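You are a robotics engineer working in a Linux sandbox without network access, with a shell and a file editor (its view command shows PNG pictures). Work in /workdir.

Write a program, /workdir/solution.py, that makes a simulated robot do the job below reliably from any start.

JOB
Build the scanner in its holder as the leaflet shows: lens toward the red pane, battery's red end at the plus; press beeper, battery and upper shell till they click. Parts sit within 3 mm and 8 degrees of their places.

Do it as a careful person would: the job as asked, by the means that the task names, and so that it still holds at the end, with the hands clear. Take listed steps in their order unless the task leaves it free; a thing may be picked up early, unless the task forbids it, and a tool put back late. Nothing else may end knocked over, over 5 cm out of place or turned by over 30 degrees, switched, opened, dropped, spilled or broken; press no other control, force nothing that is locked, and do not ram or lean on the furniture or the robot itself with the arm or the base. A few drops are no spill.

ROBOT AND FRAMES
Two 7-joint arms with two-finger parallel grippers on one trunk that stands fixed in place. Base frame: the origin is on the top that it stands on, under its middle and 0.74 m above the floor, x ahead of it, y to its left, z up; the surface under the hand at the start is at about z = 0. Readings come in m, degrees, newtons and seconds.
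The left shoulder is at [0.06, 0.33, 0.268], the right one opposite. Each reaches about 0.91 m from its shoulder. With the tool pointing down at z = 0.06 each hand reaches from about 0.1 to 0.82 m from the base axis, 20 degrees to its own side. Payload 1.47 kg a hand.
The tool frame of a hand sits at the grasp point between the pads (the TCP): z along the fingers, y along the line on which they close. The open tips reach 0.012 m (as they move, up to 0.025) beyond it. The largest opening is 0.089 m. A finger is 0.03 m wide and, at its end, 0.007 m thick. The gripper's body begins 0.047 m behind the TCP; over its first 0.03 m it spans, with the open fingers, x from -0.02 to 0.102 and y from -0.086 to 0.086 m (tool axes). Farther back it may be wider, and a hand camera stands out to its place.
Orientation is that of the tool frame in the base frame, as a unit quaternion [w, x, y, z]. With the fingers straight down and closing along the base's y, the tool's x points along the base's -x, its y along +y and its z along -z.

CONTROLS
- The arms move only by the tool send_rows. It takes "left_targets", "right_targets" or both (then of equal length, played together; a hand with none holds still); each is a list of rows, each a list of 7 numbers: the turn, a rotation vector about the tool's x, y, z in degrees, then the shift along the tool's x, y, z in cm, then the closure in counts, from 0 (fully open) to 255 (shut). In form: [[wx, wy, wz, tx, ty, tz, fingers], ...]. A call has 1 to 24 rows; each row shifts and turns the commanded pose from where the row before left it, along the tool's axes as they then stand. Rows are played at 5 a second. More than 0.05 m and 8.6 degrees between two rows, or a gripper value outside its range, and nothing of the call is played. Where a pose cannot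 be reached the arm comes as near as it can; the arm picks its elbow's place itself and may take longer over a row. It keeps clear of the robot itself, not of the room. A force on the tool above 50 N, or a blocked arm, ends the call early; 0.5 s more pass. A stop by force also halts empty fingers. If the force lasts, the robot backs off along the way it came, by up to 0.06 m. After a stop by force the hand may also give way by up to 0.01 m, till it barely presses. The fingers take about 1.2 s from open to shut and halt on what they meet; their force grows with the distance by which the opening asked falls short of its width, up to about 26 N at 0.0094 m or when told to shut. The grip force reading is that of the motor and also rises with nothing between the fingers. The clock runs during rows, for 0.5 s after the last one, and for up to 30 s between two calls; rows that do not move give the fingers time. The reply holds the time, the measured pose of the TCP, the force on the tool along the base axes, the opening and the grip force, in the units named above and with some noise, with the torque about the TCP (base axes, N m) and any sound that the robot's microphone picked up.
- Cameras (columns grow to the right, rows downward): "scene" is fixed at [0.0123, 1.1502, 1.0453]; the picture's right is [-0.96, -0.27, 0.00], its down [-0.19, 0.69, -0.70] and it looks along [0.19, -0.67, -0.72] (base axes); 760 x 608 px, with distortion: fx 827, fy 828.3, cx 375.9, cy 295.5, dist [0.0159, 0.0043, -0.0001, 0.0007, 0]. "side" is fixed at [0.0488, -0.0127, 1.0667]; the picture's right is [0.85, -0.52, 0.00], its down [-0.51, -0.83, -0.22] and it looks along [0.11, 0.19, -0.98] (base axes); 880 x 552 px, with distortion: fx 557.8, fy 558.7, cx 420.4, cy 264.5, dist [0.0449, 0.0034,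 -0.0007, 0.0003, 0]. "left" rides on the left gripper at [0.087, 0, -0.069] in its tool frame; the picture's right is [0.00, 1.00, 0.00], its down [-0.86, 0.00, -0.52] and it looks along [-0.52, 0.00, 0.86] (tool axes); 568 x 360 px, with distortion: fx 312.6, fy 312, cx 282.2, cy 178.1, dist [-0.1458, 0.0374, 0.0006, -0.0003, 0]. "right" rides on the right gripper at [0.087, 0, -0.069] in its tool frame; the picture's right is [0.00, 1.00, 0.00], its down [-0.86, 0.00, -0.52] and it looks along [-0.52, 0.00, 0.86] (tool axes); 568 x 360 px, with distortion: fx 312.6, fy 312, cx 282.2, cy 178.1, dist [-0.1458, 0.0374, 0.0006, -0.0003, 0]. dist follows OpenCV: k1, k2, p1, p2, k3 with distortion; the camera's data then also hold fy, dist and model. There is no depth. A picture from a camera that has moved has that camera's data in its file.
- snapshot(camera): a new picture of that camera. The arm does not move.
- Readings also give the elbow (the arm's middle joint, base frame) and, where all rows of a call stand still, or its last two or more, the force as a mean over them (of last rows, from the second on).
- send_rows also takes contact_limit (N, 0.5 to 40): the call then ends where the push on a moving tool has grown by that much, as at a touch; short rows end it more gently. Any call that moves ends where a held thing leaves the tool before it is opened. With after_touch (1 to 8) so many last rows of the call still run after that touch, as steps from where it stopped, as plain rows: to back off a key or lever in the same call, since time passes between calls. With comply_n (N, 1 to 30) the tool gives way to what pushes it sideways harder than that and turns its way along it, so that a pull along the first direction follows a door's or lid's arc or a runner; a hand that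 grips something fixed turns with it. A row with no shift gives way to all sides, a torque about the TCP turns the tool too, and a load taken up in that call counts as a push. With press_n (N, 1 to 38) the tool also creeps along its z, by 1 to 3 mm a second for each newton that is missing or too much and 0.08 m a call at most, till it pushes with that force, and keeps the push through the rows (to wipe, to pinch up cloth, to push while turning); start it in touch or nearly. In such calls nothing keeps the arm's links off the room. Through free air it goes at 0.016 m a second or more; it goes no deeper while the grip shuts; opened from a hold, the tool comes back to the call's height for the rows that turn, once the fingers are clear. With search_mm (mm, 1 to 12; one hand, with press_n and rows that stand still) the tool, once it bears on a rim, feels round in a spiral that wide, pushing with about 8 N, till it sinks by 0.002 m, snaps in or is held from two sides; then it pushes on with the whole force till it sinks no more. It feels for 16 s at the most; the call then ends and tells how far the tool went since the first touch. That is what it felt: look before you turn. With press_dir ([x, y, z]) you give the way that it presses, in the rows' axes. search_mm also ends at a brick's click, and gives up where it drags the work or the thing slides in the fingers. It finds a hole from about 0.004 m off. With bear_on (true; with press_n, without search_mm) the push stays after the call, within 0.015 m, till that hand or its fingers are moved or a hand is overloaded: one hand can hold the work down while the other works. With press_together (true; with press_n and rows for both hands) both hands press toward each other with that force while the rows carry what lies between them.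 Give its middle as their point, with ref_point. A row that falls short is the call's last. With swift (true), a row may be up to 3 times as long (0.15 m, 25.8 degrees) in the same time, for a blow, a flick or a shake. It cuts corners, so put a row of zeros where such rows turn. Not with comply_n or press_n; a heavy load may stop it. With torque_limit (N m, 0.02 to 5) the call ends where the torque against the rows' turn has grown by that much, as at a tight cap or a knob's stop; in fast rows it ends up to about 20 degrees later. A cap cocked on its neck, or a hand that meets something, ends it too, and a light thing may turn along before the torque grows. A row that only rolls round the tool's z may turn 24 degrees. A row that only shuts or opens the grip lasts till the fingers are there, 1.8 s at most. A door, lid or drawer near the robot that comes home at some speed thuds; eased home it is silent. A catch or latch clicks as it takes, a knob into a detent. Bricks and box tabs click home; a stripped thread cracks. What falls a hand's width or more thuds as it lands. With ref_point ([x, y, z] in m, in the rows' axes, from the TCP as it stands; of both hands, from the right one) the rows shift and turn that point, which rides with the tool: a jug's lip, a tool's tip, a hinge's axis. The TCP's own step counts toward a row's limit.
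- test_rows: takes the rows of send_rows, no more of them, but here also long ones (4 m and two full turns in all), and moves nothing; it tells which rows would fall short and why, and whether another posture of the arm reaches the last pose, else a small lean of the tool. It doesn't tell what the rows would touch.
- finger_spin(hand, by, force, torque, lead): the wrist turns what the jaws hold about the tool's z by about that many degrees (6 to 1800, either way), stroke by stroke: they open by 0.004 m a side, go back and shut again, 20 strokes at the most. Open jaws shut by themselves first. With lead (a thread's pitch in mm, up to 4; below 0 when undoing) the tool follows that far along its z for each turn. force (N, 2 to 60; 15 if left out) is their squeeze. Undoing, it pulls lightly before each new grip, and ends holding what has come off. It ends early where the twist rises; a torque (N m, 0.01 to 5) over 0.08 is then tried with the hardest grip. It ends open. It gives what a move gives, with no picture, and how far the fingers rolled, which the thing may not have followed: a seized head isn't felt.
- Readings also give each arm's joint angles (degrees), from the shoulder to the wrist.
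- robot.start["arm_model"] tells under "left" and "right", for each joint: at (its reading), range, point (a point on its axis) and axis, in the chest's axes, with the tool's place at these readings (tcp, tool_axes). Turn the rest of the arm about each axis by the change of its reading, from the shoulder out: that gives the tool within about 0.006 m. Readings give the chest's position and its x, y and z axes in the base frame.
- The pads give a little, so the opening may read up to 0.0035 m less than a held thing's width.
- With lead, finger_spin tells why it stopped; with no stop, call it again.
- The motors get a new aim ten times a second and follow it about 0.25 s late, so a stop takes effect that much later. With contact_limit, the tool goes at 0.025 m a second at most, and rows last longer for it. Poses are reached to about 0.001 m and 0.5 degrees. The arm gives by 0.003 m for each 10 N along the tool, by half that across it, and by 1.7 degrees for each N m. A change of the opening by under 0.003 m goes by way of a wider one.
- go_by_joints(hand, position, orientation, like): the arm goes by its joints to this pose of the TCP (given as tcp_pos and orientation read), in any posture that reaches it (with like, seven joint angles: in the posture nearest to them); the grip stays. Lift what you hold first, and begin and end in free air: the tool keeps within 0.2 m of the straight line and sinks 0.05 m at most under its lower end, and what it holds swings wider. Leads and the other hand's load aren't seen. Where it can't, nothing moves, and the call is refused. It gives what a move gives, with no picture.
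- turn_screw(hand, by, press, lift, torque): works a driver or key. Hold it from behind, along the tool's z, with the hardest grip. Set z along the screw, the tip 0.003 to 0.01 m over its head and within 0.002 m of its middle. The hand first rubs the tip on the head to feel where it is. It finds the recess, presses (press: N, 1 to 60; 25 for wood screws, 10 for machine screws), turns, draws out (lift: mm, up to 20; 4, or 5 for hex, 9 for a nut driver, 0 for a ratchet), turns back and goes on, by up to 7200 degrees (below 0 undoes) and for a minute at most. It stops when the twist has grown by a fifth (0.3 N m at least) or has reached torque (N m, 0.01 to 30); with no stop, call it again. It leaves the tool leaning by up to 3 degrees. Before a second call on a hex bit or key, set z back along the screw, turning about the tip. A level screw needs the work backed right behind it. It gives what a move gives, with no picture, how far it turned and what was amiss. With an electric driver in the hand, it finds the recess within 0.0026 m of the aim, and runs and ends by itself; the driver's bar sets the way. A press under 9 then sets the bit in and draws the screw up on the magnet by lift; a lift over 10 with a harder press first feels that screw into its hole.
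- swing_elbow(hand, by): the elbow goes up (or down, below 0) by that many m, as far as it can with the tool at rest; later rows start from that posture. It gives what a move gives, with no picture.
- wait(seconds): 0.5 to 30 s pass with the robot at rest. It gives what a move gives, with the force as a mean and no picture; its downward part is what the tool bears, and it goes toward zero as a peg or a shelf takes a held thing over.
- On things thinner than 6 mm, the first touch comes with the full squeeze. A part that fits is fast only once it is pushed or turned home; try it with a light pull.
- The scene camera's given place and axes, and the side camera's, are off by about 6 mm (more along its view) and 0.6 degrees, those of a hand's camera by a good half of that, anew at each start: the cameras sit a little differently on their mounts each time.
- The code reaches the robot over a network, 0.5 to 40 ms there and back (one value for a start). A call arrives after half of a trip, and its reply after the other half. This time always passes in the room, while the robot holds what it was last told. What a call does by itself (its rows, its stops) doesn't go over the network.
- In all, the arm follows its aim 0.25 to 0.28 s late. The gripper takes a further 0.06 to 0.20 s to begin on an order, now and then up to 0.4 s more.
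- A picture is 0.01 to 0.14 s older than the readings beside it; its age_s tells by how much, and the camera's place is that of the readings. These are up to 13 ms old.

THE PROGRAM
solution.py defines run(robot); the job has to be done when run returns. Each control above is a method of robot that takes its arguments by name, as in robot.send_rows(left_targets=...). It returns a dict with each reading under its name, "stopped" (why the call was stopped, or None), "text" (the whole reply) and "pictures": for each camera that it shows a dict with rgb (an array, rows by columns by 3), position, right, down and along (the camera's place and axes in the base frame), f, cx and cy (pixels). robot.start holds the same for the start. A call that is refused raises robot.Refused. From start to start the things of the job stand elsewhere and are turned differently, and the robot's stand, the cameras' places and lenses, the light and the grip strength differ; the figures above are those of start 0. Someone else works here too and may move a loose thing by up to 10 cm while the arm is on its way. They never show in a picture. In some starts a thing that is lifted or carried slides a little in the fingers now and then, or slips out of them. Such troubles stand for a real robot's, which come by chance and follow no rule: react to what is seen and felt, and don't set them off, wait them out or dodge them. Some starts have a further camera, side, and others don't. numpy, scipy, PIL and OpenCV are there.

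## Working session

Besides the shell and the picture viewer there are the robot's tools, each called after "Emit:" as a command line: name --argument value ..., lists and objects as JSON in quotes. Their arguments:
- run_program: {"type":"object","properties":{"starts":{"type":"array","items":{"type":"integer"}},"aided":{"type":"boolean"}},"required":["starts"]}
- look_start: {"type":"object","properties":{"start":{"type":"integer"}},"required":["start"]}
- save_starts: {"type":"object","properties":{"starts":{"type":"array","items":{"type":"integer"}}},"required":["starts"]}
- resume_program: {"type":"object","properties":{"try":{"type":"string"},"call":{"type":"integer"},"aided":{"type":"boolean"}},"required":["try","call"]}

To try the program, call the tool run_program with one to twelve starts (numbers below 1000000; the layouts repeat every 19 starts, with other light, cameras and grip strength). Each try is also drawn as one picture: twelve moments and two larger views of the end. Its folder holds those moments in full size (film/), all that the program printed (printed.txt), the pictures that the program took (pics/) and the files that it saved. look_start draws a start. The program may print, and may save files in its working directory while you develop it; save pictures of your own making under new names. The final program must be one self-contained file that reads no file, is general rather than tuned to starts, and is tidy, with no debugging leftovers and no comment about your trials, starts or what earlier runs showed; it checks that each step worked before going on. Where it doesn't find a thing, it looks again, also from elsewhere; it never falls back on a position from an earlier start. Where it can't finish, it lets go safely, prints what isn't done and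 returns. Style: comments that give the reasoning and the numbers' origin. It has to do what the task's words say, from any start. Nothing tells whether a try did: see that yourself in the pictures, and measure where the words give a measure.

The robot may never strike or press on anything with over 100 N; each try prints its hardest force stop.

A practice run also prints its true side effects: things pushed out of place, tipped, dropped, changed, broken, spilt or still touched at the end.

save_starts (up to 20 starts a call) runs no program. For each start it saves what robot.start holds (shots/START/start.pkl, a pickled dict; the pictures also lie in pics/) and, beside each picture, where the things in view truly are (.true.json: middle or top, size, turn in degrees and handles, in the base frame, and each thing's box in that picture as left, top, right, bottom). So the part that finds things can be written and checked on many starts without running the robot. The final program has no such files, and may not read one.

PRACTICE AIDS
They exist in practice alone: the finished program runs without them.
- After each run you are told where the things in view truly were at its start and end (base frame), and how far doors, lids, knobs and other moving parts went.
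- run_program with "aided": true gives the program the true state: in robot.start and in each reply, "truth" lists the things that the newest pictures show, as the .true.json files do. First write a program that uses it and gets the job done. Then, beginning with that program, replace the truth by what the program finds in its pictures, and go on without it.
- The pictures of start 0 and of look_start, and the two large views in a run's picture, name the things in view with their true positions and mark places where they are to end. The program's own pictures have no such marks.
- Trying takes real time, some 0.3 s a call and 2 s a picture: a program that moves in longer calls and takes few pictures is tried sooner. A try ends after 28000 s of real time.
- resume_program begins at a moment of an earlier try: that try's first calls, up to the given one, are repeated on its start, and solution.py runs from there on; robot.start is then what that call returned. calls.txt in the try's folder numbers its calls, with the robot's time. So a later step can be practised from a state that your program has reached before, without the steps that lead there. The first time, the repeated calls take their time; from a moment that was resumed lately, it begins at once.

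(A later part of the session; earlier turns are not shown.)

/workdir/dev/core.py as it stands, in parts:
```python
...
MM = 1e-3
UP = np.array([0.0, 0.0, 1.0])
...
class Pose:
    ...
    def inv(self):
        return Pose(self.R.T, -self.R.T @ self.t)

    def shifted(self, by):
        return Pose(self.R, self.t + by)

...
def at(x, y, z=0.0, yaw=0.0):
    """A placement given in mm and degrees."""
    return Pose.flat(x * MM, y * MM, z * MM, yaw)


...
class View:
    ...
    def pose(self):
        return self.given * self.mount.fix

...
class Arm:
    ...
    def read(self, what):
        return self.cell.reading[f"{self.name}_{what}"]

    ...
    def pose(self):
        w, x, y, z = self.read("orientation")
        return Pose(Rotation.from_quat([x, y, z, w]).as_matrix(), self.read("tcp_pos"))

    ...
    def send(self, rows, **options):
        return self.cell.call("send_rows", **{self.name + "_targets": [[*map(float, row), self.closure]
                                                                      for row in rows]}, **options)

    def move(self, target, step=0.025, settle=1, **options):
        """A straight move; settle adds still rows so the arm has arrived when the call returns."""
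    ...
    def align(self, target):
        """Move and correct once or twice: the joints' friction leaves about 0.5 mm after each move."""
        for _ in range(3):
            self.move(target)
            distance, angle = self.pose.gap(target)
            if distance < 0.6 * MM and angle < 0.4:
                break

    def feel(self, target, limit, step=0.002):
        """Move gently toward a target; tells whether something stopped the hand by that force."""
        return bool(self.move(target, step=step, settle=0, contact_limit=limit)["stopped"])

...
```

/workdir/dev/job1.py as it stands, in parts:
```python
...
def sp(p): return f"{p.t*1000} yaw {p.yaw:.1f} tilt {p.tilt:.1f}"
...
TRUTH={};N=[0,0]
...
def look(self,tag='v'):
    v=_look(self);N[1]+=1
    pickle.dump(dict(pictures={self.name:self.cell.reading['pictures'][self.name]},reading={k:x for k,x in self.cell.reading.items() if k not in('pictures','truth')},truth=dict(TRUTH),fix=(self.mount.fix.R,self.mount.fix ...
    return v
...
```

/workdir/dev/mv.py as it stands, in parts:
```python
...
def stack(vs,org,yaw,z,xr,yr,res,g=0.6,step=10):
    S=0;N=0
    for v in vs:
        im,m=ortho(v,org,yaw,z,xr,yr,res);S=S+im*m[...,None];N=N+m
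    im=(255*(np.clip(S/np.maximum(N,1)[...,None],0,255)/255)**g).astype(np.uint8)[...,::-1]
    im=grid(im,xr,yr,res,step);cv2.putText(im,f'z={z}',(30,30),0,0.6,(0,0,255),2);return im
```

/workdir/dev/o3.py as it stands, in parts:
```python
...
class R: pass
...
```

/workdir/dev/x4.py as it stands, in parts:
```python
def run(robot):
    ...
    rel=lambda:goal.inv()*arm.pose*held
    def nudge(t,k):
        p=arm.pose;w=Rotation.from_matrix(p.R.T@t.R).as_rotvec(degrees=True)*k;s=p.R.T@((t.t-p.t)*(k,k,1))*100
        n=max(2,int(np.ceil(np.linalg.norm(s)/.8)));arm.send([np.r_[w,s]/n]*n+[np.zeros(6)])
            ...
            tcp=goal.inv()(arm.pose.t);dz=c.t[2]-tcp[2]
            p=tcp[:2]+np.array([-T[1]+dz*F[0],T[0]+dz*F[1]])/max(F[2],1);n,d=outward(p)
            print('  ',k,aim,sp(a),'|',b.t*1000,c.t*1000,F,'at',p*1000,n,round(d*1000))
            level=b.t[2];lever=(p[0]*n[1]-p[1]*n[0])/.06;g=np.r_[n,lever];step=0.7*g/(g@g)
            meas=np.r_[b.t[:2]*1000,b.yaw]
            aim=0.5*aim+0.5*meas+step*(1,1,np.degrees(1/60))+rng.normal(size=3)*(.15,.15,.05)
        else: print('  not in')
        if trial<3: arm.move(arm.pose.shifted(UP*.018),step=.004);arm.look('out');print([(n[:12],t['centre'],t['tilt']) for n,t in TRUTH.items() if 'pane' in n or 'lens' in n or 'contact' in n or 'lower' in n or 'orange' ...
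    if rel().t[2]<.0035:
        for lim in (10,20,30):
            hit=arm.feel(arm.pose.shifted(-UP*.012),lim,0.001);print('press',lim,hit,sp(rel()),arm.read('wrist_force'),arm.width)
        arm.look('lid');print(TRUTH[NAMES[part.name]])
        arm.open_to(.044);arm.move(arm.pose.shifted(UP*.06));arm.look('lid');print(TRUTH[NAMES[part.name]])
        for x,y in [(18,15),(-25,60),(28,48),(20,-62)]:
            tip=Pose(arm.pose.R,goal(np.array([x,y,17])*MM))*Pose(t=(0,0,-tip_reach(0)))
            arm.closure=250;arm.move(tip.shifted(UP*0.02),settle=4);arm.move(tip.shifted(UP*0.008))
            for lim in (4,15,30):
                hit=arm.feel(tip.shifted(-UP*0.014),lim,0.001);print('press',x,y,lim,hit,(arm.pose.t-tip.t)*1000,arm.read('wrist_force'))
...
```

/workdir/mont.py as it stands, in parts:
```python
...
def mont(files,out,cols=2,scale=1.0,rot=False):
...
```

```bash
cd /workdir; cut -c1-230 runs/017_start6/printed.txt | head -130
```

```text
===== contact plate call 268 clock 338.5
right 1.6 [ 58.68  16.12  -8.67 113.48  14.07  58.64  45.  ] [66.13 30.92  4.3  91.79 10.31 61.84 65.  ]
first [342.95  69.46   7.3 ] yaw -91.6 tilt 0.0 0.77 truth [343.   69.    8.5] yaw -93.0 tilt 0.0
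second [343.12  69.37   7.87] yaw -91.6 tilt 0.0 0.66
down False [ 0.23  0.27 -0.28]
width 0.0241 28.0 [0.2, 0.2, 0.1]
off [ 0.3  -0.    0.12]
in hand [ 0.63 -1.95  0.06] yaw -0.2 tilt 1.8 0.88 0.0241
in hand [ 0.47 -1.74  0.33] yaw 0.5 tilt 2.7 0.82 0.0241
shell [305.84 250.6   12.96] yaw -89.4 tilt 0.0 0.86
aligned [-0.17 -0.53 15.11]
in False [-0.37  0.17 -0.29] [0.9, -0.5, 4.7] 0.0241
opened 0.0279 [-1.3, -0.9, -0.1]
seated [-0.63 -0.13  0.45] yaw -0.2 tilt 2.3 0.78
TRUE {'name': 'charging contact plate', 'centre': [0.223, 0.23, 0.029], 'size': [0.024, 0.004, 0.023], 'yaw': -90.0, 'tilt': 0, 'foot_top_z': [0.017, 0.04]} want [223.84 229.72  16.96] yaw -89.4 tilt 0.0
left 1.6 [-92.39 -40.08   9.48 168.58   7.8   51.38 -95.  ] [ 25.94 -36.08  -3.41 166.64  -2.64  49.43  25.  ]
second [ 96.79 591.88  -0.46] yaw -94.9 tilt 0.0 0.76
TRIAL 0 [ 0.01  0.   -0.02] [0.12, 0.01, -0.46]
   0 [0. 0. 0.] [-0.35  0.83 13.42] yaw 0.0 tilt 0.2 | [ 0.05  1.01 10.58] [-0.15  0.55 10.26] [-0.11 -0.1   5.05] at [ 14.58 -68.13] [-1. -0.] 13
   1 [-0.26  0.48 -0.29] [-0.13  0.41 12.4 ] yaw -0.4 tilt 0.4 | [-0.59  0.45 10.72] [-0.07  0.41  9.86] [-0.1  -0.61  4.6 ] at [ 20.49 -88.25] [ 0. -1.] 1
   2 [-0.41 -0.24 -0.5 ] [-1.15  0.13 12.42] yaw -0.3 tilt 0.4 | [-0.39  0.73  4.98] [-0.25  0.79  4.84] [-0.76 -0.11  4.59] at [5.05 6.27] [-1. -0.] 3
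   3 [-0.9   0.39 -0.44] [-0.49 -0.13  7.56] yaw -0.4 tilt 0.3 | [-0.85  0.37  5.1 ] [-0.93  0.69  4.86] [-0.84 -1.58  4.97] at [-1.99  2.18] [-1. -0.] 4
   4 [-1.76  0.28 -0.41] [-2.35 -0.09  6.88] yaw -0.4 tilt 0.2 | [-2.25  0.47  5.1 ] [-2.01  0.33  4.96] [-1.07  0.07  4.84] at [10.14 -2.28] [-1. -0.] 8
   5 [-3.05  0.35 -0.52] [-3.05 -0.17  6.82] yaw -0.4 tilt 0.1 | [-2.91  0.33  5.06] [-2.53  0.57  4.92] [-0.99 -0.51  4.17] at [0.64 8.36] [-1. -0.] 1
   6 [-3.78  0.26 -0.4 ] [-4.11 -0.49  7.32] yaw -0.4 tilt 0.6 | [-4.11  0.21  4.92] [-4.09  0.3   4.7 ] [-1.7  -0.85  5.26] at [2.65 6.49] [-1. -0.] 1
   7 [-4.57  0.39 -0.36] [-4.33  0.44  6.44] yaw -0.3 tilt 0.3 | [-4.13  1.3   5.16] [-4.45  1.12  4.78] [0.18 0.17 3.45] at [28.46 26.96] [ 0.84 -0.54] 14
   8 [-3.73  0.47 -0.63] [-3.87  0.68  7.78] yaw -0.7 tilt 0.1 | [-3.47  1.27  4.88] [-4.21  0.86  4.5 ] [-0.76 -1.86  4.91] at [26.48 22.09] [ 1. -0.] 13
   9 [-2.84  0.89 -0.9 ] [-2.75  0.65  7.86] yaw -0.7 tilt 0.3 | [-2.61  1.15  5.  ] [-2.41  1.27  4.84] [-0.65 -2.47  5.77] at [10.52 24.66] [-1. -0.] 9
   10 [-3.46  0.95 -0.54] [-4.05  0.05  6.56] yaw -0.7 tilt 0.3 | [-3.91  0.45  5.1 ] [-3.57  1.49  4.72] [-0.7  -2.01  4.92] at [12.5  33.97] [-0.56 -0.83] 13
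   11 [-4.22  0.11 -0.52] [-4.75 -0.04  7.76] yaw -0.7 tilt 0.3 | [-4.25  0.35  4.96] [-3.95  0.36  4.66] [-1.05 -0.34  4.31] at [42.   31.74] [ 0.84 -0.54] 5
   12 [-3.8   0.04 -0.91] [-3.81 -0.17  7.76] yaw -1.0 tilt 0.2 | [-3.41  0.33  5.06] [-3.9   0.61  4.72] [-1.2  -0.49  4.08] at [22.4  25.53] [ 1. -0.] 18
   13 [-3.11  0.17 -1.16] [-3.05 -0.69  7.48] yaw -1.0 tilt 0.3 | [-3.15 -0.29  5.08] [-3.25  0.35  4.66] [ 0.71 -0.44  3.3 ] at [ 7.14 27.24] [-0.56 -0.83] 5
   14 [-3.29 -0.81 -0.91] [-3.15 -1.19  7.28] yaw -1.0 tilt 0.3 | [-3.33 -1.03  5.02] [-3.23 -1.01  4.86] [-0.87 -0.03  2.54] at [11.25  8.73] [-1. -0.] 9
   15 [-3.79 -0.8  -0.8 ] [-3.43 -1.15  7.08] yaw -0.9 tilt 0.5 | [-3.43 -0.35  4.68] [-3.85 -0.27  4.42] [0.53 0.43 2.51] at [53.45 47.71] [ 0.96 -0.26] 2
   16 [-3.32 -0.45 -1.09] [-3.19 -0.23  6.86] yaw -0.9 tilt 0.4 | [-2.99  0.23  5.18] [-2.69  0.65  5.02] [-1.   -2.21  5.28] at [23.03 33.12] [ 0.84 -0.54] 21
   17 [-2.48 -0.17 -1.29] [-2.1  -0.03  6.94] yaw -1.4 tilt 0.4 | [-1.9   0.57  4.94] [-2.26  0.49  4.72] [-0.29  0.39  3.98] at [2.   4.45] [-1. -0.] 0
   18 [-3.07  0.2  -1.24] [-3.07 -0.67  7.  ] yaw -1.4 tilt 0.4 | [-3.26  0.79  5.02] [-3.4   0.81  4.82] [-1.75 -0.89  5.12] at [3.25 7.35] [-1. -0.] 1
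   19 [-4.05  0.55 -1.2 ] [-4.11 -0.03  7.04] yaw -0.9 tilt 0.3 | [-3.9   0.63  4.86] [-3.96  0.73  4.6 ] [-0.47 -0.7   2.39] at [-15.85   7.39] [-1. -0.] 18
   20 [-4.56  0.42 -1.  ] [-4.81 -0.56  6.26] yaw -0.9 tilt 0.3 | [-4.59  0.92  5.04] [-4.6   1.39  4.78] [-0.9  -1.21  5.02] at [ 8.66 21.94] [-1. -0.] 7
   21 [-5.26  0.49 -0.59] [-5.45  0.1   6.54] yaw -0.7 tilt 0.4 | [-5.41  0.5   4.78] [-5.41  0.84  4.46] [-1.41 -0.72  4.8 ] at [0.59 9.68] [-1. -0.] 1
   22 [-6.09  0.54 -0.54] [-6.27 -0.14  6.54] yaw -0.7 tilt 0.3 | [-6.35  0.7   4.54] [-6.23  0.78  4.32] [-1.71 -0.34  4.51] at [-1.45  1.64] [-1. -0.] 3
   23 [-6.68  0.82 -0.44] [-6.25  0.6   6.84] yaw -0.4 tilt 0.0 | [-7.15  0.4   4.74] [-7.03  0.62  4.5 ] [-0.56 -2.31  5.19] at [-4.96  5.7 ] [-1. -0.] 7
   24 [-7.94  0.62 -0.35] [-7.85  0.6   7.14] yaw -0.4 tilt 0.0 | [-7.45  1.    4.74] [-7.67  1.22  4.56] [ 0.55 -2.27  5.41] at [-1.85  1.77] [-1. -0.] 4
  not in
[('lower scanne', [0.306, 0.25, 0.023], 0), ('red scanner ', [0.372, 0.293, 0.029], 0), ('green lamp l', [0.374, 0.232, 0.029], 0), ('charging con', [0.224, 0.231, 0.029], 5), ('orange trigg', [0.319, 0.25, 0.028], 4)]
TRIAL 1 [0.01 0.02 0.03] [0.36, -0.11, -0.22]
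   0 [1.5 1.2 0.4] [ 1.53  1.43 13.6 ] yaw 0.2 tilt 0.2 | [ 2.19  1.78 10.88] [ 1.63  2.16 10.18] [-0.15 -0.76  4.92] at [-23.96  49.52] [-0.24 -0.97] 12
   1 [1.52 0.89 0.72] [ 1.08  0.1  13.1 ] yaw 0.9 tilt 0.6 | [ 1.72  1.26 10.56] [ 2.02  1.06 10.36] [ 0.03 -0.4   4.88] at [ 7.65 -5.93] [-1. -0.] 6
   2 [0.93 1.38 0.77] [ 0.13  0.97 12.28] yaw 0.5 tilt 0.1 | [ 1.17  1.67 11.32] [ 0.79  1.73 11.06] [-0.06  0.07  4.75] at [-20.87 -21.23] [-1. -0.] 23
   3 [0.34 1.46 0.36] [ 0.89  1.01 13.82] yaw 0.4 tilt 0.2 | [ 0.39  1.09 10.78] [ 0.69  1.53 10.46] [-0.27 -0.31  3.77] at [ 25.58 -66.77] [ 1. -0.] 12
   4 [0.49 1.37 0.72] [ 0.39  1.13 11.96] yaw 0.9 tilt 0.4 | [ 0.7   1.31 10.72] [ 0.2   1.49 10.28] [ 0.75 -0.63  4.94] at [ 19.55 -58.93] [-1. -0.] 18
   5 [0.43 1.23 0.58] [ 0.25  1.77 13.1 ] yaw 0.2 tilt 0.4 | [ 1.11  2.05 10.82] [ 1.45  1.63 10.42] [-0.31 -0.02  4.88] at [ 21.43 -67.53] [ 1. -0.] 17
   6 [1.04 1.87 0.72] [ 0.57  1.37 13.52] yaw 0.7 tilt 0.4 | [ 1.01  1.83 10.58] [ 0.32  2.33 10.38] [ 0.08 -0.84  4.86] at [ 15.68 -57.77] [-1. -0.] 14
   7 [0.55 1.89 0.43] [ 0.51  0.97 12.46] yaw 0.7 tilt 0.4 | [ 0.77  1.85 10.68] [ 0.98  2.37 10.52] [-0.42 -0.38  4.11] at [ 14.33 -60.59] [-1. -0.] 12
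   8 [0.34 1.78 0.11] [ 0.35  0.97 12.8 ] yaw 0.1 tilt 0.3 | [-0.03  1.71 10.2 ] [ 0.11  1.97 10.16] [-0.39 -0.96  4.23] at [ 25.21 -62.68] [ 1. -0.] 13
   9 [0.28 1.82 0.44] [-0.29  1.31 12.54] yaw 0.6 tilt 0.4 | [ 0.47  1.67 10.42] [ 0.61  2.01 10.24] [-0.23 -1.06  4.53] at [ 11.24 -24.96] [-1. -0.] 9
   10 [-0.24  1.58  0.32] [ 0.03  1.31 13.06] yaw 0.1 tilt 0.3 | [ 0.59  1.59 10.68] [ 0.03  1.83 10.2 ] [-0.17 -1.13  5.34] at [ 21.06 -46.72] [ 1. -0.] 17
   11 [0.42 1.48 0.58] [ 0.35  1.07 12.5 ] yaw 0.6 tilt 0.4 | [ 0.35  1.77 10.4 ] [ 0.85  1.57 10.2 ] [-0.16  0.08  4.43] at [ 12.8  -26.82] [-1. -0.] 11
   12 [-0.53  1.68  0.31] [-0.85  1.17 12.6 ] yaw 0.2 tilt 0.4 | [-0.69  1.63 10.38] [-0.23  2.31 10.2 ] [-0.32 -1.31  5.27] at [ 14.17 -32.32] [-1. -0.] 12
   13 [-1.14  1.64  0.01] [-2.01  1.19 12.38] yaw 0.2 tilt 0.5 | [-0.75  1.09 10.14] [-0.51  1.33  9.76] [-0.2  -0.49  4.4 ] at [ 18.44 -86.98] [ 0. -1.] 0
   14 [-0.84  0.61  0.01] [-1.53  0.39 12.26] yaw -0.2 tilt 0.4 | [-1.39  0.95  5.02] [-1.43  1.01  4.7 ] [-0.66 -2.43  5.54] at [6.02 9.23] [-1. -0.] 4
   15 [-1.69  0.91  0.06] [-1.55  0.19  6.84] yaw 0.2 tilt 0.3 | [-1.65  0.79  5.04] [-1.61  1.01  4.82] [-0.62 -2.66  4.91] at [ 7.97 21.55] [-1. -0.] 6
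   16 [-2.17  0.98  0.37] [-2.53  0.87  7.12] yaw 0.1 tilt 0.4 | [-1.87  0.73  5.5 ] [-1.69  1.21  5.34] [-0.1   0.66  2.13] at [43.45 42.88] [ 0.96 -0.26] 7
   17 [-1.85  0.73 -0.12] [-1.59  0.71  7.24] yaw -0.3 tilt 0.4 | [-1.71  1.29  5.18] [-2.43  1.07  4.82] [-0.76 -1.74  5.39] at [21.77 20.99] [ 1. -0.] 17
   18 [-1.37  1.05 -0.46] [-1.41  1.09  7.78] yaw -0.3 tilt 0.2 | [-1.13  1.57  5.12] [-1.17  1.69  4.92] [-0.29 -2.61  5.67] at [ 1.05 15.89] [-1. -0.] 1
   19 [-2.06  1.15 -0.33] [-2.73  0.37  6.92] yaw -0.6 tilt 0.1 | [-2.03  1.07  5.12] [-1.95  1.35  4.96] [-0.8  -2.63  5.92] at [13.63 17.95] [-1. -0.] 12
   20 [-2.63  1.31 -0.26] [-2.53  0.71  7.8 ] yaw 0.0 tilt 0.2 | [-2.23  1.47  5.12] [-2.43  1.83  4.84] [-1.34 -1.    4.76] at [13.44 12.49] [-1. -0.] 11
   21 [-2.94  1.6   0.07] [-3.39  1.27  7.86] yaw 0.1 tilt 0.3 | [-2.87  1.51  5.16] [-2.87  1.53  4.9 ] [ 0.43 -0.35  3.44] at [19.2  32.33] [-0.56 -0.83] 18
   22 [-3.65  1.16  0.08] [-3.19  0.61  7.84] yaw 0.1 tilt 0.4 | [-2.89  1.37  5.16] [-2.91  1.69  4.88] [ 0.78 -0.27  3.67] at [10.64 29.23] [-0.56 -0.83] 9
   23 [-3.59  0.75  0.21] [-4.59  0.72  7.04] yaw 0.1 tilt 0.4 | [-3.79  0.77  5.06] [-3.43  1.21  5.1 ] [-1.34 -0.56  4.55] at [41.04 34.28] [ 0.96 -0.26] 7
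   24 [-3.2   0.59 -0.24] [-3.05  0.05  6.36] yaw 0.0 tilt 0.5 | [-3.05  0.45  5.06] [-3.15  0.53  4.82] [ 0.64 -0.01  3.71] at [3.41 9.45] [-1. -0.] 1
  not in
[('lower scanne', [0.306, 0.25, 0.023], 0), ('red scanner ', [0.371, 0.292, 0.029], 0), ('green lamp l', [0.373, 0.232, 0.029], 5), ('charging con', [0.223, 0.23, 0.029], 0), ('orange trigg', [0.319, 0.25, 0.028], 4)]
TRIAL 2 [-0.01 -0.01  0.  ] [0.14, -0.04, -0.38]
   0 [-1.8 -1.5 -0.5] [-2.37 -0.99 13.46] yaw -0.4 tilt 0.4 | [-1.09 -1.03 10.36] [-1.91 -0.45  9.9 ] [-0.34 -0.72  5.01] at [-3.89 21.37] [-1. -0.] 6
   1 [-2.11 -1.25 -0.47] [-2.11 -1.91 12.38] yaw -0.7 tilt 0.3 | [-2.25 -1.39  3.78] [-1.83 -1.59  3.8 ] [-0.75  0.11  4.16] at [ 32.94 -60.52] [ 1. -0.] 5
   2 [-1.91 -1.32 -0.43] [-2.59 -1.81  6.1 ] yaw -0.4 tilt 0.1 | [-1.81 -1.57  4.46] [-1.63 -1.15  3.98] [-0.77 -0.9   4.89] at [ 41.32 -67.07] [0.82 0.57] 3
   3 [-1.6  -1.31 -0.17] [-2.59 -1.05  6.92] yaw 0.0 tilt 0.3 | [-1.69 -0.39  5.24] [-1.43 -0.27  5.04] [-0.98 -0.13  4.25] at [-14.32   4.57] [-1. -0.] 16
   4 [-2.7  -0.77 -0.04] [-3.37 -1.49  7.76] yaw -0.1 tilt 0.2 | [-3.01 -0.79  5.22] [-2.85  0.33  4.82] [-0.67 -0.98  4.5 ] at [34.94 21.14] [ 0.84 -0.54] 5
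   5 [-2.51 -1.09 -0.28] [-2.63 -1.97  7.74] yaw -0.2 tilt 0.4 | [-2.13 -1.17  4.44] [-2.47 -1.01  4.22] [-0.59 -1.68  5.57] at [45.78 40.79] [ 0.96 -0.26] 4
   6 [-1.94 -1.22 -0.59] [-2.25 -1.81  6.84] yaw -0.6 tilt 0.5 | [-1.83 -1.37  3.74] [-0.87 -1.35  2.44] [-0.41  0.49  3.46] at [ 37.06 -27.37] [ 1. -0.] 1
   7 [-1.06 -1.16 -0.33] [-1.29 -1.11  6.1 ] yaw -0.2 tilt 0.2 | [-1.39 -0.41  5.2 ] [-1.85 -0.23  4.9 ] [ 0.26 -0.52  3.93] at [ 0.93 -3.88] [-1. -0.] 1
   8 [-1.91 -0.65 -0.3 ] [-1.53 -1.27  7.54] yaw -0.4 tilt 0.3 | [-1.33 -0.57  5.24] [-1.67 -0.41  5.02] [0.85 0.01 4.12] at [-2.59 -5.9 ] [-1. -0.] 5
   9 [-2.22 -0.63 -0.51] [-2.51 -0.63  7.14] yaw -0.6 tilt 0.3 | [-2.51 -0.13  4.94] [-2.31  0.01  4.72] [-1.39 -1.12  5.11] at [ 6.23 14.  ] [-1. -0.] 4
   10 [-2.88 -0.67 -0.4 ] [-3.07 -1.07  6.7 ] yaw -0.6 tilt 0.1 | [-2.65 -0.39  5.18] [-2.25 -0.15  5.06] [-0.73 -0.25  4.58] at [5.02 6.52] [-1. -0.] 3
   11 [-3.49 -0.68 -0.32] [-3.01 -1.43  7.24] yaw -0.3 tilt 0.4 | [-3.11 -1.33  5.04] [-3.37  0.01  4.66] [ 0.88 -0.63  3.35] at [35.4  34.12] [ 0.84 -0.54] 12
   12 [-2.97 -1.3  -0.62] [-2.59 -1.39  7.54] yaw -0.4 tilt 0.6 | [-2.75 -1.67  4.52] [-2.33 -1.27  3.54] [ 1.86 -0.58  4.3 ] at [ 39.23 -53.9 ] [ 1. -0.] 1
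   13 [-2.54 -1.28 -0.24] [-3.09 -2.01  6.8 ] yaw -0.1 tilt 0.4 | [-2.39 -1.01  5.3 ] [-3.39 -0.63  4.86] [-0.64  0.25  3.95] at [44.33  2.33] [ 1. -0.] 6
   14 [-1.84 -1.43 -0.26] [-1.29 -1.43  7.16] yaw -0.4 tilt 0.3 | [-1.45 -0.93  5.  ] [-1.11 -0.75  4.8 ] [-1.19  0.21  4.47] at [-6.67  3.27] [-1. -0.] 9
   15 [-2.18 -1.19 -0.33] [-2.67 -1.29  6.96] yaw 0.0 tilt 0.3 | [-2.13 -0.51  4.56] [-1.71 -1.13  3.74] [ 0.5  -0.09  2.74] at [ 19.89 -53.93] [-1. -0.] 18
   16 [-2.3  -1.04 -0.58] [-2.39 -1.27  7.28] yaw -0.8 tilt 0.2 | [-2.33 -0.53  4.02] [-2.47 -0.65  3.64] [-0.85  0.67  4.88] at [ 30.63 -64.26] [ 1. -0.] 7
   17 [-2.06 -0.7  -0.38] [-2.55 -1.33  6.2 ] yaw -0.3 tilt 0.5 | [-1.79 -0.93  3.86] [-1.41 -0.43  2.54] [ 2.45 -1.39  2.61] at [36.33 -9.87] [ 1. -0.] 2
   18 [-1.33 -1.05 -0.21] [-1.47 -0.53  6.58] yaw 0.1 tilt 0.4 | [-1.09 -0.75  5.32] [-1.79 -0.55  4.82] [-1.02 -1.26  4.57] at [0.92 6.33] [-1. -0.] 1
   19 [-1.78 -0.97 -0.08] [-1.55 -0.83  8.1 ] yaw -0.1 tilt 0.1 | [-1.41 -0.33  5.34] [-1.43 -0.31  5.16] [-0.59 -0.04  3.87] at [-23.24   7.95] [-1. -0.] 25
   20 [-2.48 -0.72  0.07] [-2.87 -1.15  6.84] yaw -0.1 tilt 0.5 | [-2.17 -0.85  5.14] [-2.57 -0.33  4.98] [-1.67 -1.87  4.94] at [-2.79  3.14] [-1. -0.] 5
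   21 [-3.   -0.44 -0.02] [-2.71 -0.73  6.24] yaw 0.0 tilt 0.3 | [-2.51  0.03  5.06] [-2.27  0.05  4.84] [-1.43  0.33  4.42] at [-4.25  3.51] [-1. -0.] 6
   22 [-3.37 -0.23  0.06] [-3.53 -0.23  6.72] yaw 0.0 tilt 0.1 | [-2.93  0.43  4.94] [-3.23  0.55  4.68] [-0.38 -1.46  5.18] at [20.96 22.  ] [ 1. -0.] 18
   23 [-2.53  0.02 -0.22] [-3.33 -0.03  7.52] yaw -0.6 tilt 0.1 | [-2.93  0.07  5.02] [-2.43  0.95  4.78] [-0.63 -1.86  4.84] at [17.31 22.78] [-1. -0.] 15
   24 [-2.88  0.03 -0.27] [-2.67 -1.05  6.94] yaw 0.0 tilt 0.4 | [-1.81  0.43  4.96] [-2.31  0.99  4.88] [-0.27 -1.01  4.94] at [45.63 43.55] [ 0.96 -0.26] 5
  not in
[('lower scanne', [0.305, 0.25, 0.023], 0), ('red scanner ', [0.37, 0.293, 0.029], 0), ('green lamp l', [0.373, 0.232, 0.029], 5), ('charging con', [0.222, 0.23, 0.029], 0), ('orange trigg', [0.318, 0.25, 0.028], 2)]
TRIAL 3 [-0.02  0.01 -0.01] [-0.2, 0.12, -0.24]
   0 [0. 0. 0.] [ 0.11  0.13 13.48] yaw -0.1 tilt 0.3 | [ 0.81  0.87 10.46] [ 0.59  0.93 10.26] [ 0.26 -0.11  4.74] at [ -2.31 -29.48] [-1. -0.] 4
   1 [ 0.05  0.58 -0.32] [ 0.41  0.55 11.92] yaw -0.4 tilt 0.2 | [-0.79  0.49 10.  ] [-0.35  0.33  9.82] [-0.67 -0.27  4.81] at [  0.84 -43.45] [-1. -0.] 1
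   2 [-0.9   0.39 -0.74] [-1.41  0.51 12.22] yaw -0.9 tilt 0.2 | [-0.91  0.85 10.2 ] [-0.67  1.29  9.92] [-0.36 -1.37  5.36] at [ 11.83 -29.31] [-1. -0.] 10
   3 [-1.69  0.8  -1.  ] [-1.31  0.19 11.78] yaw -0.9 tilt 0.2 | [-1.83  0.95 10.48] [-1.57  1.19 10.32] [-0.28 -1.23  5.26] at [  4.65 -21.08] [-1. -0.] 3
   4 [-2.57  0.7  -1.19] [-2.52  0.19 12.16] yaw -1.1 tilt 0.1 | [-2.52  0.69  5.16] [-2.58  1.11  4.94] [-0.6  -1.48  4.59] at [-2.74 13.25] [-1. -0.] 5
   5 [-3.36  0.23 -1.08] [-3.25  0.37  7.  ] yaw -1.0 tilt 0.2 | [-3.19  0.67  4.86] [-2.78  0.95  4.72] [-0.68 -1.3   4.62] at [14.96 22.76] [-1. -0.] 13
   6 [-3.69  0.4  -0.78] [-4.13  0.02  7.1 ] yaw -0.6 tilt 0.2 | [-4.21  0.3   4.98] [-4.11  0.6   4.88] [-0.67 -0.42  4.53] at [44.67 35.06] [ 0.96 -0.26] 4
   7 [-3.59  0.49 -0.98] [-3.65  0.29  6.94] yaw -1.0 tilt 0.0 | [-3.34  0.99  5.14] [-3.1   1.27  5.04] [-0.64 -2.18  5.47] at [16.69 31.87] [-0.56 -0.83] 16
   8 [-3.92  0.55 -0.97] [-4.05 -0.75  6.96] yaw -1.0 tilt 0.5 | [-3.79  0.67  5.26] [-4.02  0.75  4.88] [-0.56 -1.29  5.27] at [15.14 24.22] [-1. -0.] 13
   9 [-4.64  0.64 -0.76] [-4.47 -0.05  7.64] yaw -1.1 tilt 0.4 | [-4.37  0.61  4.96] [-4.07  0.9   4.82] [-0.27 -0.25  4.35] at [31.6  33.56] [ 0.84 -0.54] 14
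   10 [-3.97  0.25 -1.23] [-4.81  0.29  7.68] yaw -1.2 tilt 0.3 | [-4.3   0.57  4.94] [-4.06  0.95  4.74] [-1.42 -0.12  4.27] at [11.74 19.23] [-1. -0.] 10
   11 [-4.64  0.31 -1.03] [-4.81 -0.35  7.2 ] yaw -1.2 tilt 0.2 | [-4.56  0.79  5.02] [-4.13  0.63  4.84] [-0.8  -1.39  4.62] at [20.86 29.65] [-0.56 -0.83] 19
   12 [-5.12  0.33 -1.12] [-5.83 -0.5   6.96] yaw -1.2 tilt 0.4 | [-5.    1.08  5.04] [-5.22  1.32  4.7 ] [-1.24 -1.71  5.13] at [25.79 29.9 ] [ 0.84 -0.54] 17
   13 [-4.72  0.27 -1.51] [-4.33 -0.43  7.92] yaw -1.1 tilt 0.1 | [-5.03 -0.16  4.94] [-4.68 -0.04  4.82] [-1.22 -1.52  5.27] at [14.58 20.8 ] [-1. -0.] 13
   14 [-5.5   0.17 -1.14] [-5.17 -0.45  6.64] yaw -1.1 tilt 0.4 | [-4.87  0.15  4.94] [-4.46  0.69  4.72] [-1.45 -0.67  4.61] at [11.79 31.44] [-0.56 -0.83] 11
   15 [-5.6  -0.62 -1.09] [-6.25 -0.1   6.74] yaw -1.2 tilt 0.4 | [-6.11  0.2   4.58] [-6.05  0.34  4.32] [-1.02 -0.3   4.73] at [-15.59  -1.82] [-1. -0.] 18
   16 [-6.14 -0.05 -1.23] [-5.93 -0.88  6.8 ] yaw -1.1 tilt 0.2 | [-6.39 -0.58  4.94] [-6.53 -0.26  4.54] [-0.86 -1.84  4.96] at [-9.55 -3.49] [-1. -0.] 12
   17 [-7.16 -0.46 -1.22] [-7.28 -0.74  6.92] yaw -1.5 tilt 0.3 | [-6.94 -0.24  4.86] [-7.02  0.02  4.5 ] [-0.9  -1.59  5.25] at [-3.1  -1.37] [-1. -0.] 5
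   18 [-7.75 -0.47 -1.43] [-7.68 -1.04  7.42] yaw -1.5 tilt 0.3 | [-7.2  -0.44  4.7 ] [-7.3  -0.26  4.76] [ 2.51 -0.58  1.93] at [ 35.46 -79.54] [ 1. -0.] 8
   19 [-7.01 -0.39 -1.09] [-7.47 -0.46  6.6 ] yaw -0.9 tilt 0.2 | [-7.33 -0.26  4.74] [-7.25  0.06  4.46] [-0.48 -2.03  5.37] at [-5.1  4.9] [-1. -0.] 7
   20 [-7.9  -0.4  -1.09] [-8.37 -0.18  6.56] yaw -1.2 tilt 0.2 | [-7.17  0.22  4.76] [-7.47  0.04  4.6 ] [2.72 0.19 3.77] at [  3.78 -30.48] [-1. -0.] 2
   21 [-8.07 -0.25 -1.49] [-8.12 -0.78  6.7 ] yaw -1.8 tilt 0.3 | [-7.78 -0.18  4.74] [-7.6   0.18  4.54] [ 1.8  -1.48  4.51] at [  6.78 -35.91] [-1. -0.] 5
   22 [-8.54 -0.11 -1.89] [-9.1  -0.54  7.4 ] yaw -1.8 tilt 0.3 | [-8.26 -0.24  5.84] [-8.14  0.1   5.34] [ 3.8  -1.37  4.02] at [ 20.19 -59.92] [ 1. -0.] 18
   23 [-8.26 -0.08 -1.37] [-8.74 -0.74  8.16] yaw -1.8 tilt 0.4 | [-7.62 -0.24  4.88] [-7.82 -0.08  4.6 ] [ 3.37 -1.82  4.85] at [ 5.41 -1.43] [-1. -0.] 3
   24 [-8.79 -0.08 -1.45] [-9.18 -0.18  7.04] yaw -1.4 tilt 0.0 | [-8.8  -0.2   6.58] [-8.5   0.24  6.06] [ 3.31 -0.45  2.46] at [ 23.78 -98.57] [ 0. -1.] 11
  not in
{'lower scanner shell': {'name': 'lower scanner shell', 'centre': [0.305, 0.251, 0.023], 'size': [0.104, 0.175, 0.022], 'yaw': -90.0, 'tilt': 0, 'foot_top_z': [0.012, 0.034]}, 'red scanner pane': {'name': 'red scanner pane', 'cent
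```

```bash
cd /workdir; ls runs/003_start1/*.png | xargs -n1 basename | tr '\n' ' '; cat mont.py; python3 - <<'E'
import cv2,glob,sys,numpy as np
from mont import mont
ims=[]
for f in sorted(glob.glob('runs/003_start1/upper_*.png')):
    im=cv2.imread(f);im=(255*(im/255.)**0.5).astype(np.uint8);cv2.putText(im,f[-13:],(5,15),0,.5,(0,255,255));ims.append(im)
mont(ims,'/tmp/a.png',3)
ims=[]
for f in sorted(glob.glob('runs/003_start1/lower_*.png'))[:12]:
    im=cv2.imread(f);im=(255*(im/255.)**0.5).astype(np.uint8);cv2.putText(im,f[-13:],(5,15),0,.5,(0,255,255));ims.append(im)
mont(ims,'/tmp/b.png',3)
E
```

```text
batt_058.png batt_059.png batt_060.png batt_061.png batt_062.png batt_063.png batt_064.png beeper_040.png beeper_041.png beeper_042.png board_043.png board_044.png board_045.png board_046.png board_047.png board_048.png board_049.png board_050.png film.png holder_027.png holder_028.png holder_029.png holder_030.png holder_031.png holder_032.png holder_033.png holder_034.png holder_035.png holder_036.png holder_037.png holder_038.png holder_039.png lower_000.png lower_001.png lower_002.png lower_003.png lower_004.png lower_005.png lower_006.png lower_009.png lower_010.png lower_011.png lower_012.png lower_013.png lower_014.png lower_015.png lower_018.png lower_019.png lower_020.png lower_021.png lower_022.png lower_023.png lower_024.png lowertop_007.png lowertop_008.png lowertop_016.png lowertop_017.png lowertop_025.png lowertop_026.png rack_051.png rack_052.png rack_053.png rack_054.png rack_055.png rack_056.png rack_057.png switch_074.png switch_075.png switch_076.png switch_077.png switch_078.png switch_079.png switch_080.png trigger_081.png trigger_082.png trigger_083.png trigger_084.png trigger_085.png upper_065.png upper_066.png upper_067.png upper_068.png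 upper_069.png upper_070.png upper_071.png upper_072.png upper_073.png import sys,cv2,numpy as np
def mont(files,out,cols=2,scale=1.0,rot=False):
    ims=[cv2.imread(f) if isinstance(f,str) else f for f in files]
    if rot: ims=[cv2.rotate(i,cv2.ROTATE_180) for i in ims]
    ims=[cv2.resize(i,None,fx=scale,fy=scale,interpolation=cv2.INTER_CUBIC if scale>1 else cv2.INTER_AREA) for i in ims]
    h=max(i.shape[0] for i in ims);w=max(i.shape[1] for i in ims)
    rows=(len(ims)+cols-1)//cols
    M=np.zeros((rows*h,cols*w,3),np.uint8)
    for k,i in enumerate(ims): M[(k//cols)*h:(k//cols)*h+i.shape[0],(k%cols)*w:(k%cols)*w+i.shape[1]]=i
    cv2.imwrite(out,M)
if __name__=='__main__':
    mont(sys.argv[4:],sys.argv[1],int(sys.argv[2]),abs(float(sys.argv[3])),float(sys.argv[3])<0)
```

View /tmp/a.png

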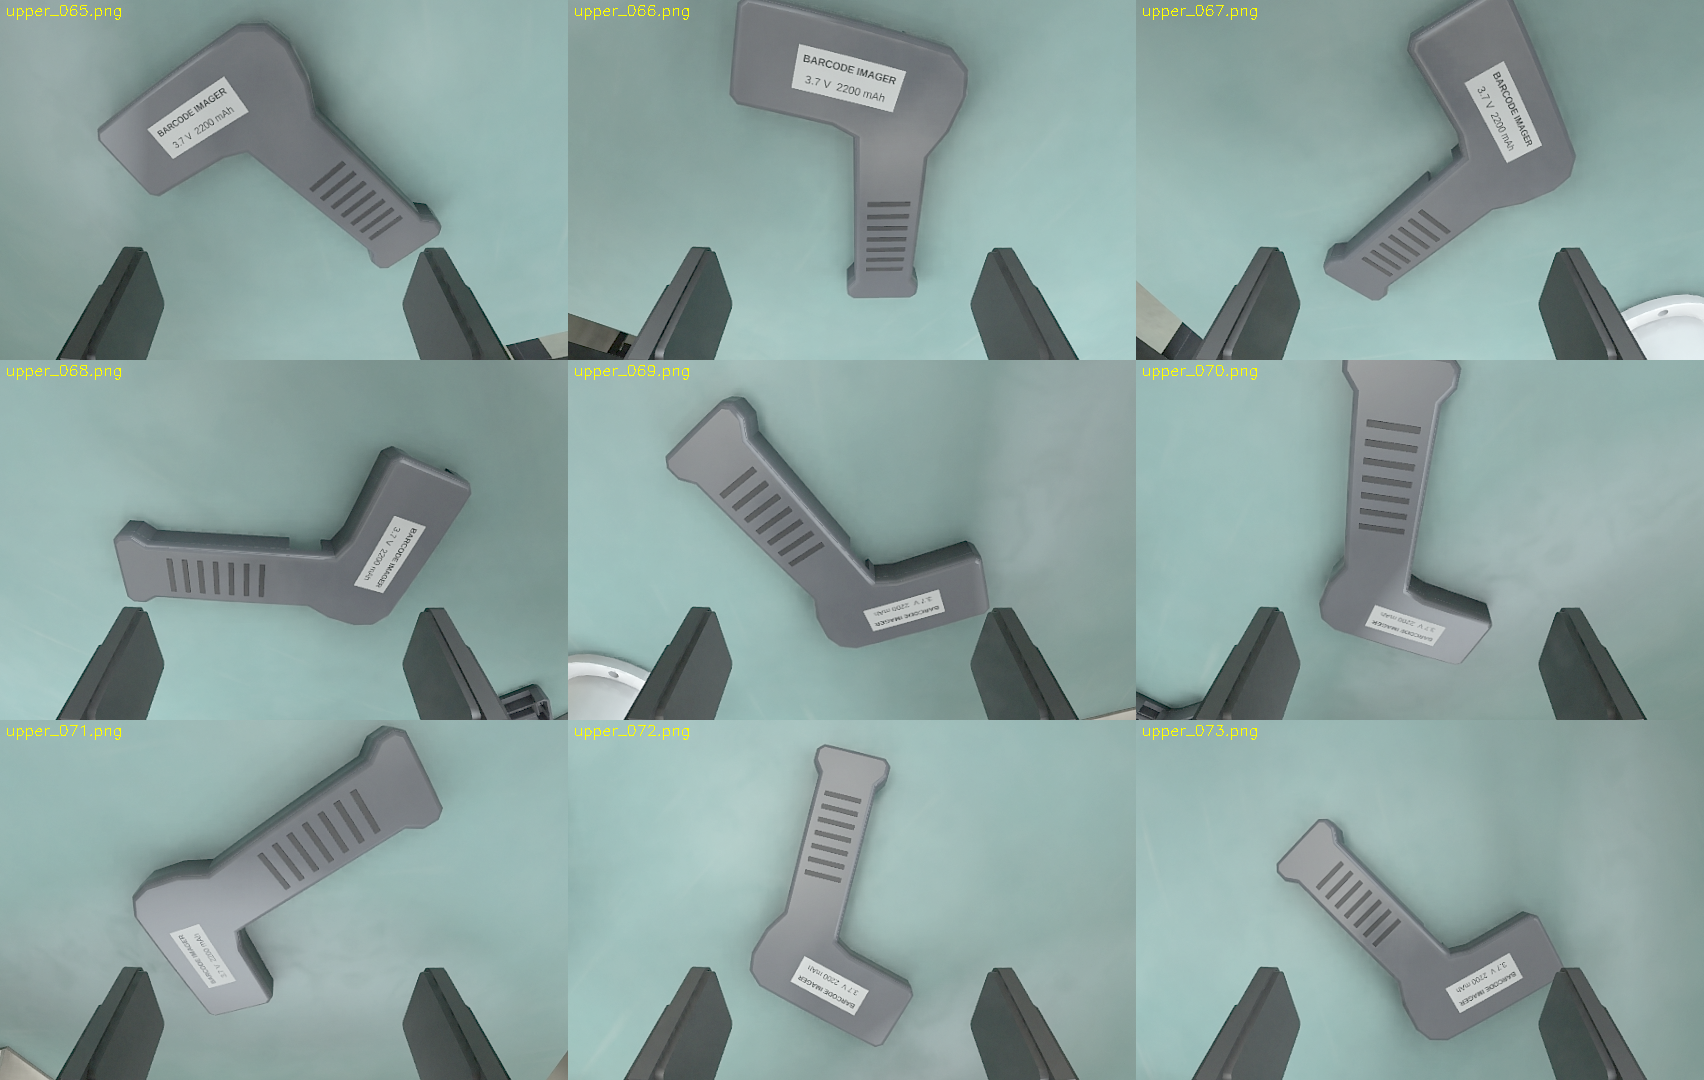

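View /tmp/b.png

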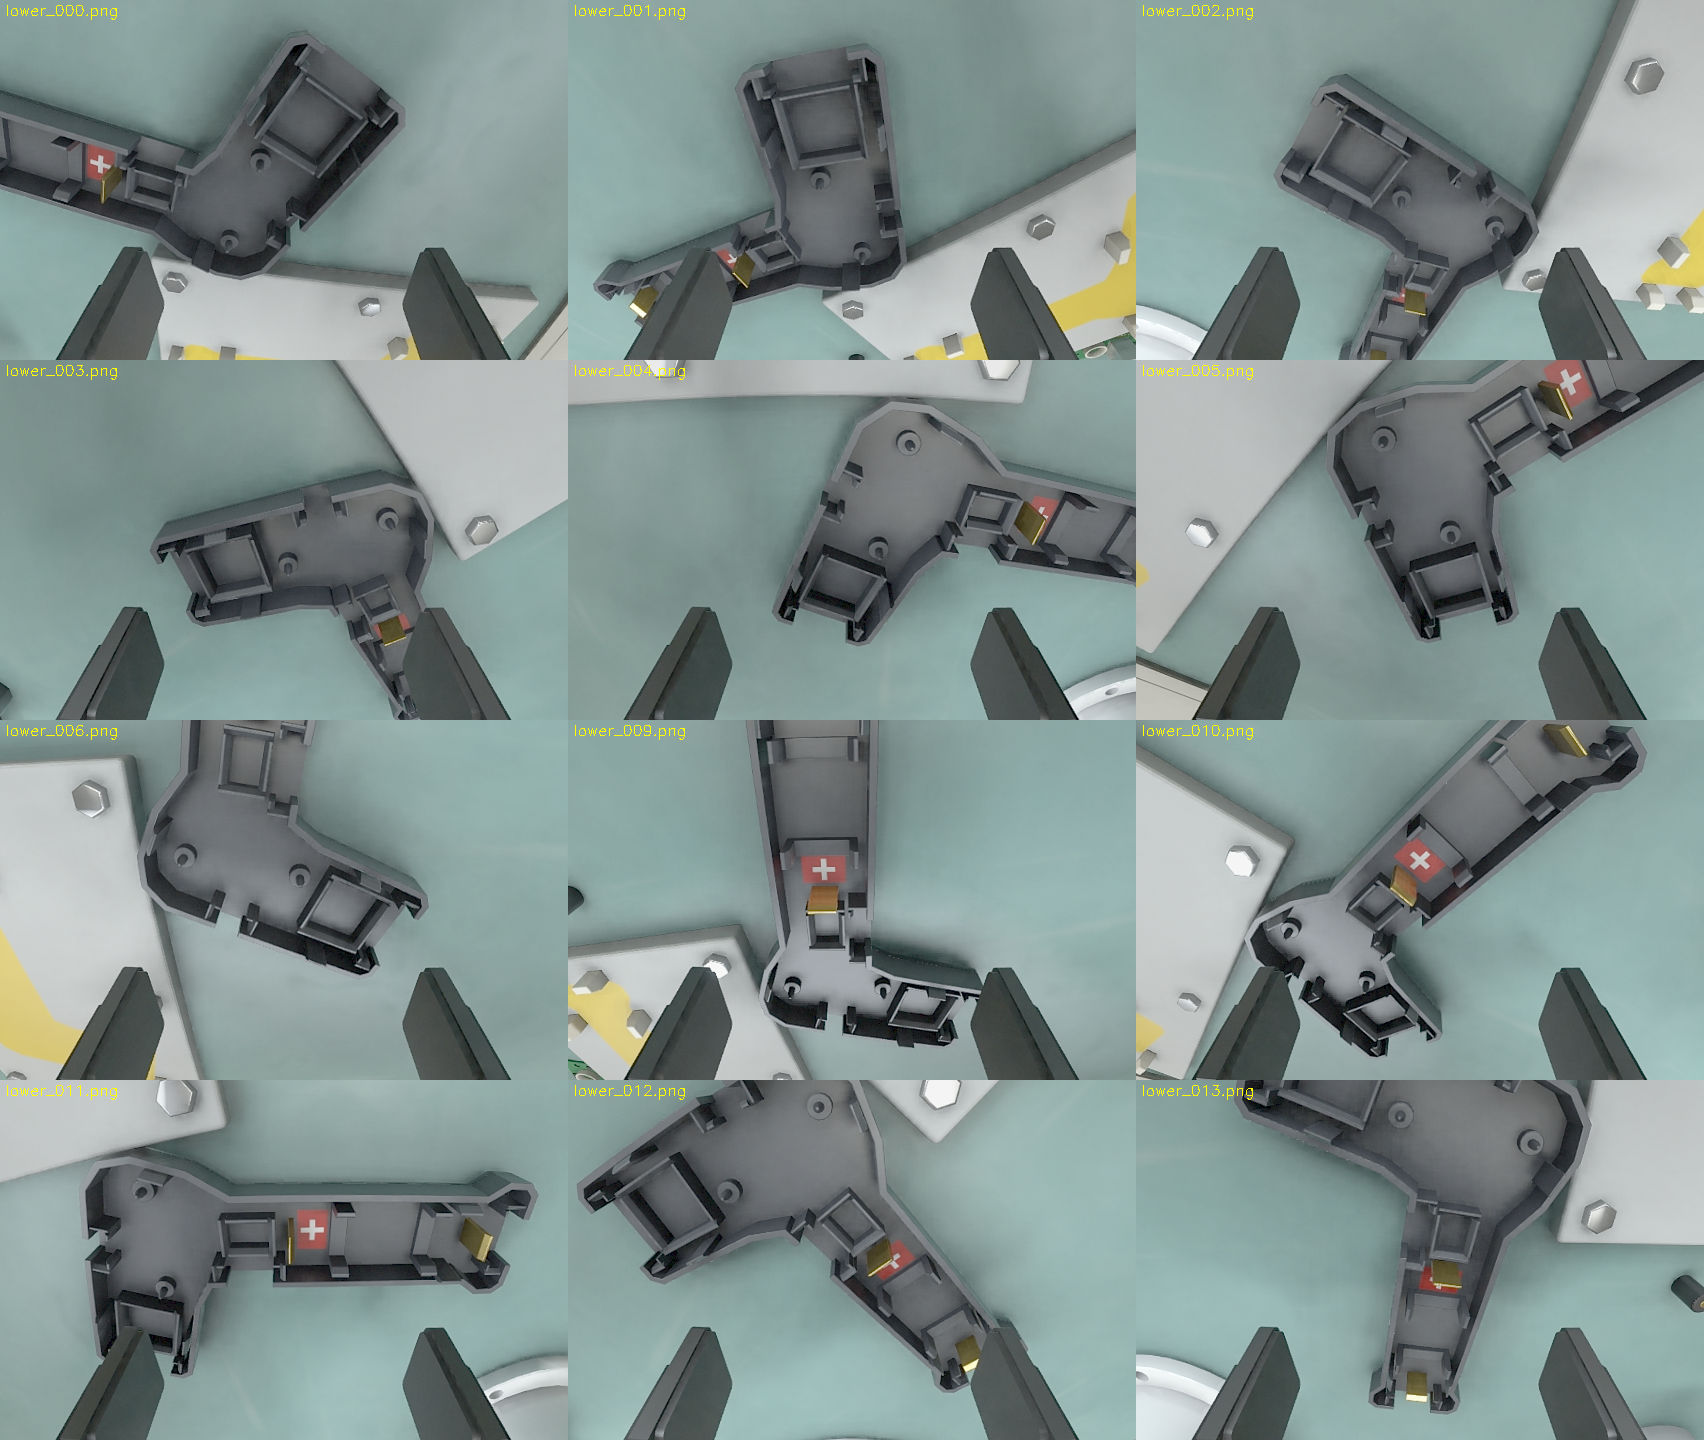

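```bash
cd /workdir/dev; python3 - <<'E'
s=open('x4.py').read()
a=s.index("    def nudge");b=s.index("    if rel().t[2]<.0035:\n        for lim")
new='''    G=np.stack(np.meshgrid(*[np.arange(-3,3.01,.2)]*2),-1).reshape(-1,2)
    def height(): return rel().t[2]/MM
    ok=False
    for trial,centre in enumerate([(0,0),(1.,.3),(-1.5,-2.),(0,-.5),(-.3,-1)]):
        belief=np.exp(-((G-centre)**2).sum(1)/2/1.0**2);bias=np.zeros(2);print('TRIAL',trial,centre,job.cell.reading['clock'])
        arm.align(goal*at(*centre,15)*held.inv());ok=False
        for k in range(25):
            aim=G[belief.argmax()];t=goal*at(*(aim-bias),0,rng.normal()*.15*(k>3))*held.inv();h0=height();top=max(h0+2.5,7.5) if k else h0
            p=arm.pose;w=Rotation.from_matrix(p.R.T@t.R).as_rotvec(degrees=True);s=p.R.T@((t.t-p.t)*(1,1,0))*100;dn=p.R.T@-UP*.1
            n=int(np.ceil((top+1)/1.5))
            r=arm.send([np.r_[0,0,0,dn*(h0-top)],np.r_[w,s],np.zeros(6)]+[np.r_[0,0,0,dn*(top+1)/n]]*n,contact_limit=4)
            b=rel();m=b.t[:2]/MM;H=[height()]
            while 1.2<H[-1]<8 and (len(H)<2 or H[-2]-H[-1]>.35):
                arm.feel(arm.pose.shifted(-UP*.007),10,.0015);H.append(height())
            print('  ',k,aim,sp(b),np.array(H),rel().t*1000)
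            if H[-1]<1.2: ok=True;break
            bias+=.4*(m-aim);belief*=1-.8*np.exp(-((G-m)**2).sum(1)/2/.6**2)
        if trial<4: arm.move(arm.pose.shifted(UP*.018),step=.004);arm.look('out');print([(n[:12],t['centre'],t['tilt']) for n,t in TRUTH.items() if 'pane' in n or 'lens' in n or 'contact' in n or 'lower' in n or 'orange' in n])
'''
open('x5.py','w').write(s[:a]+new+s[b:])
E
cat core.py job1.py x5.py > ../solution.py
```

```text
(no output)
```

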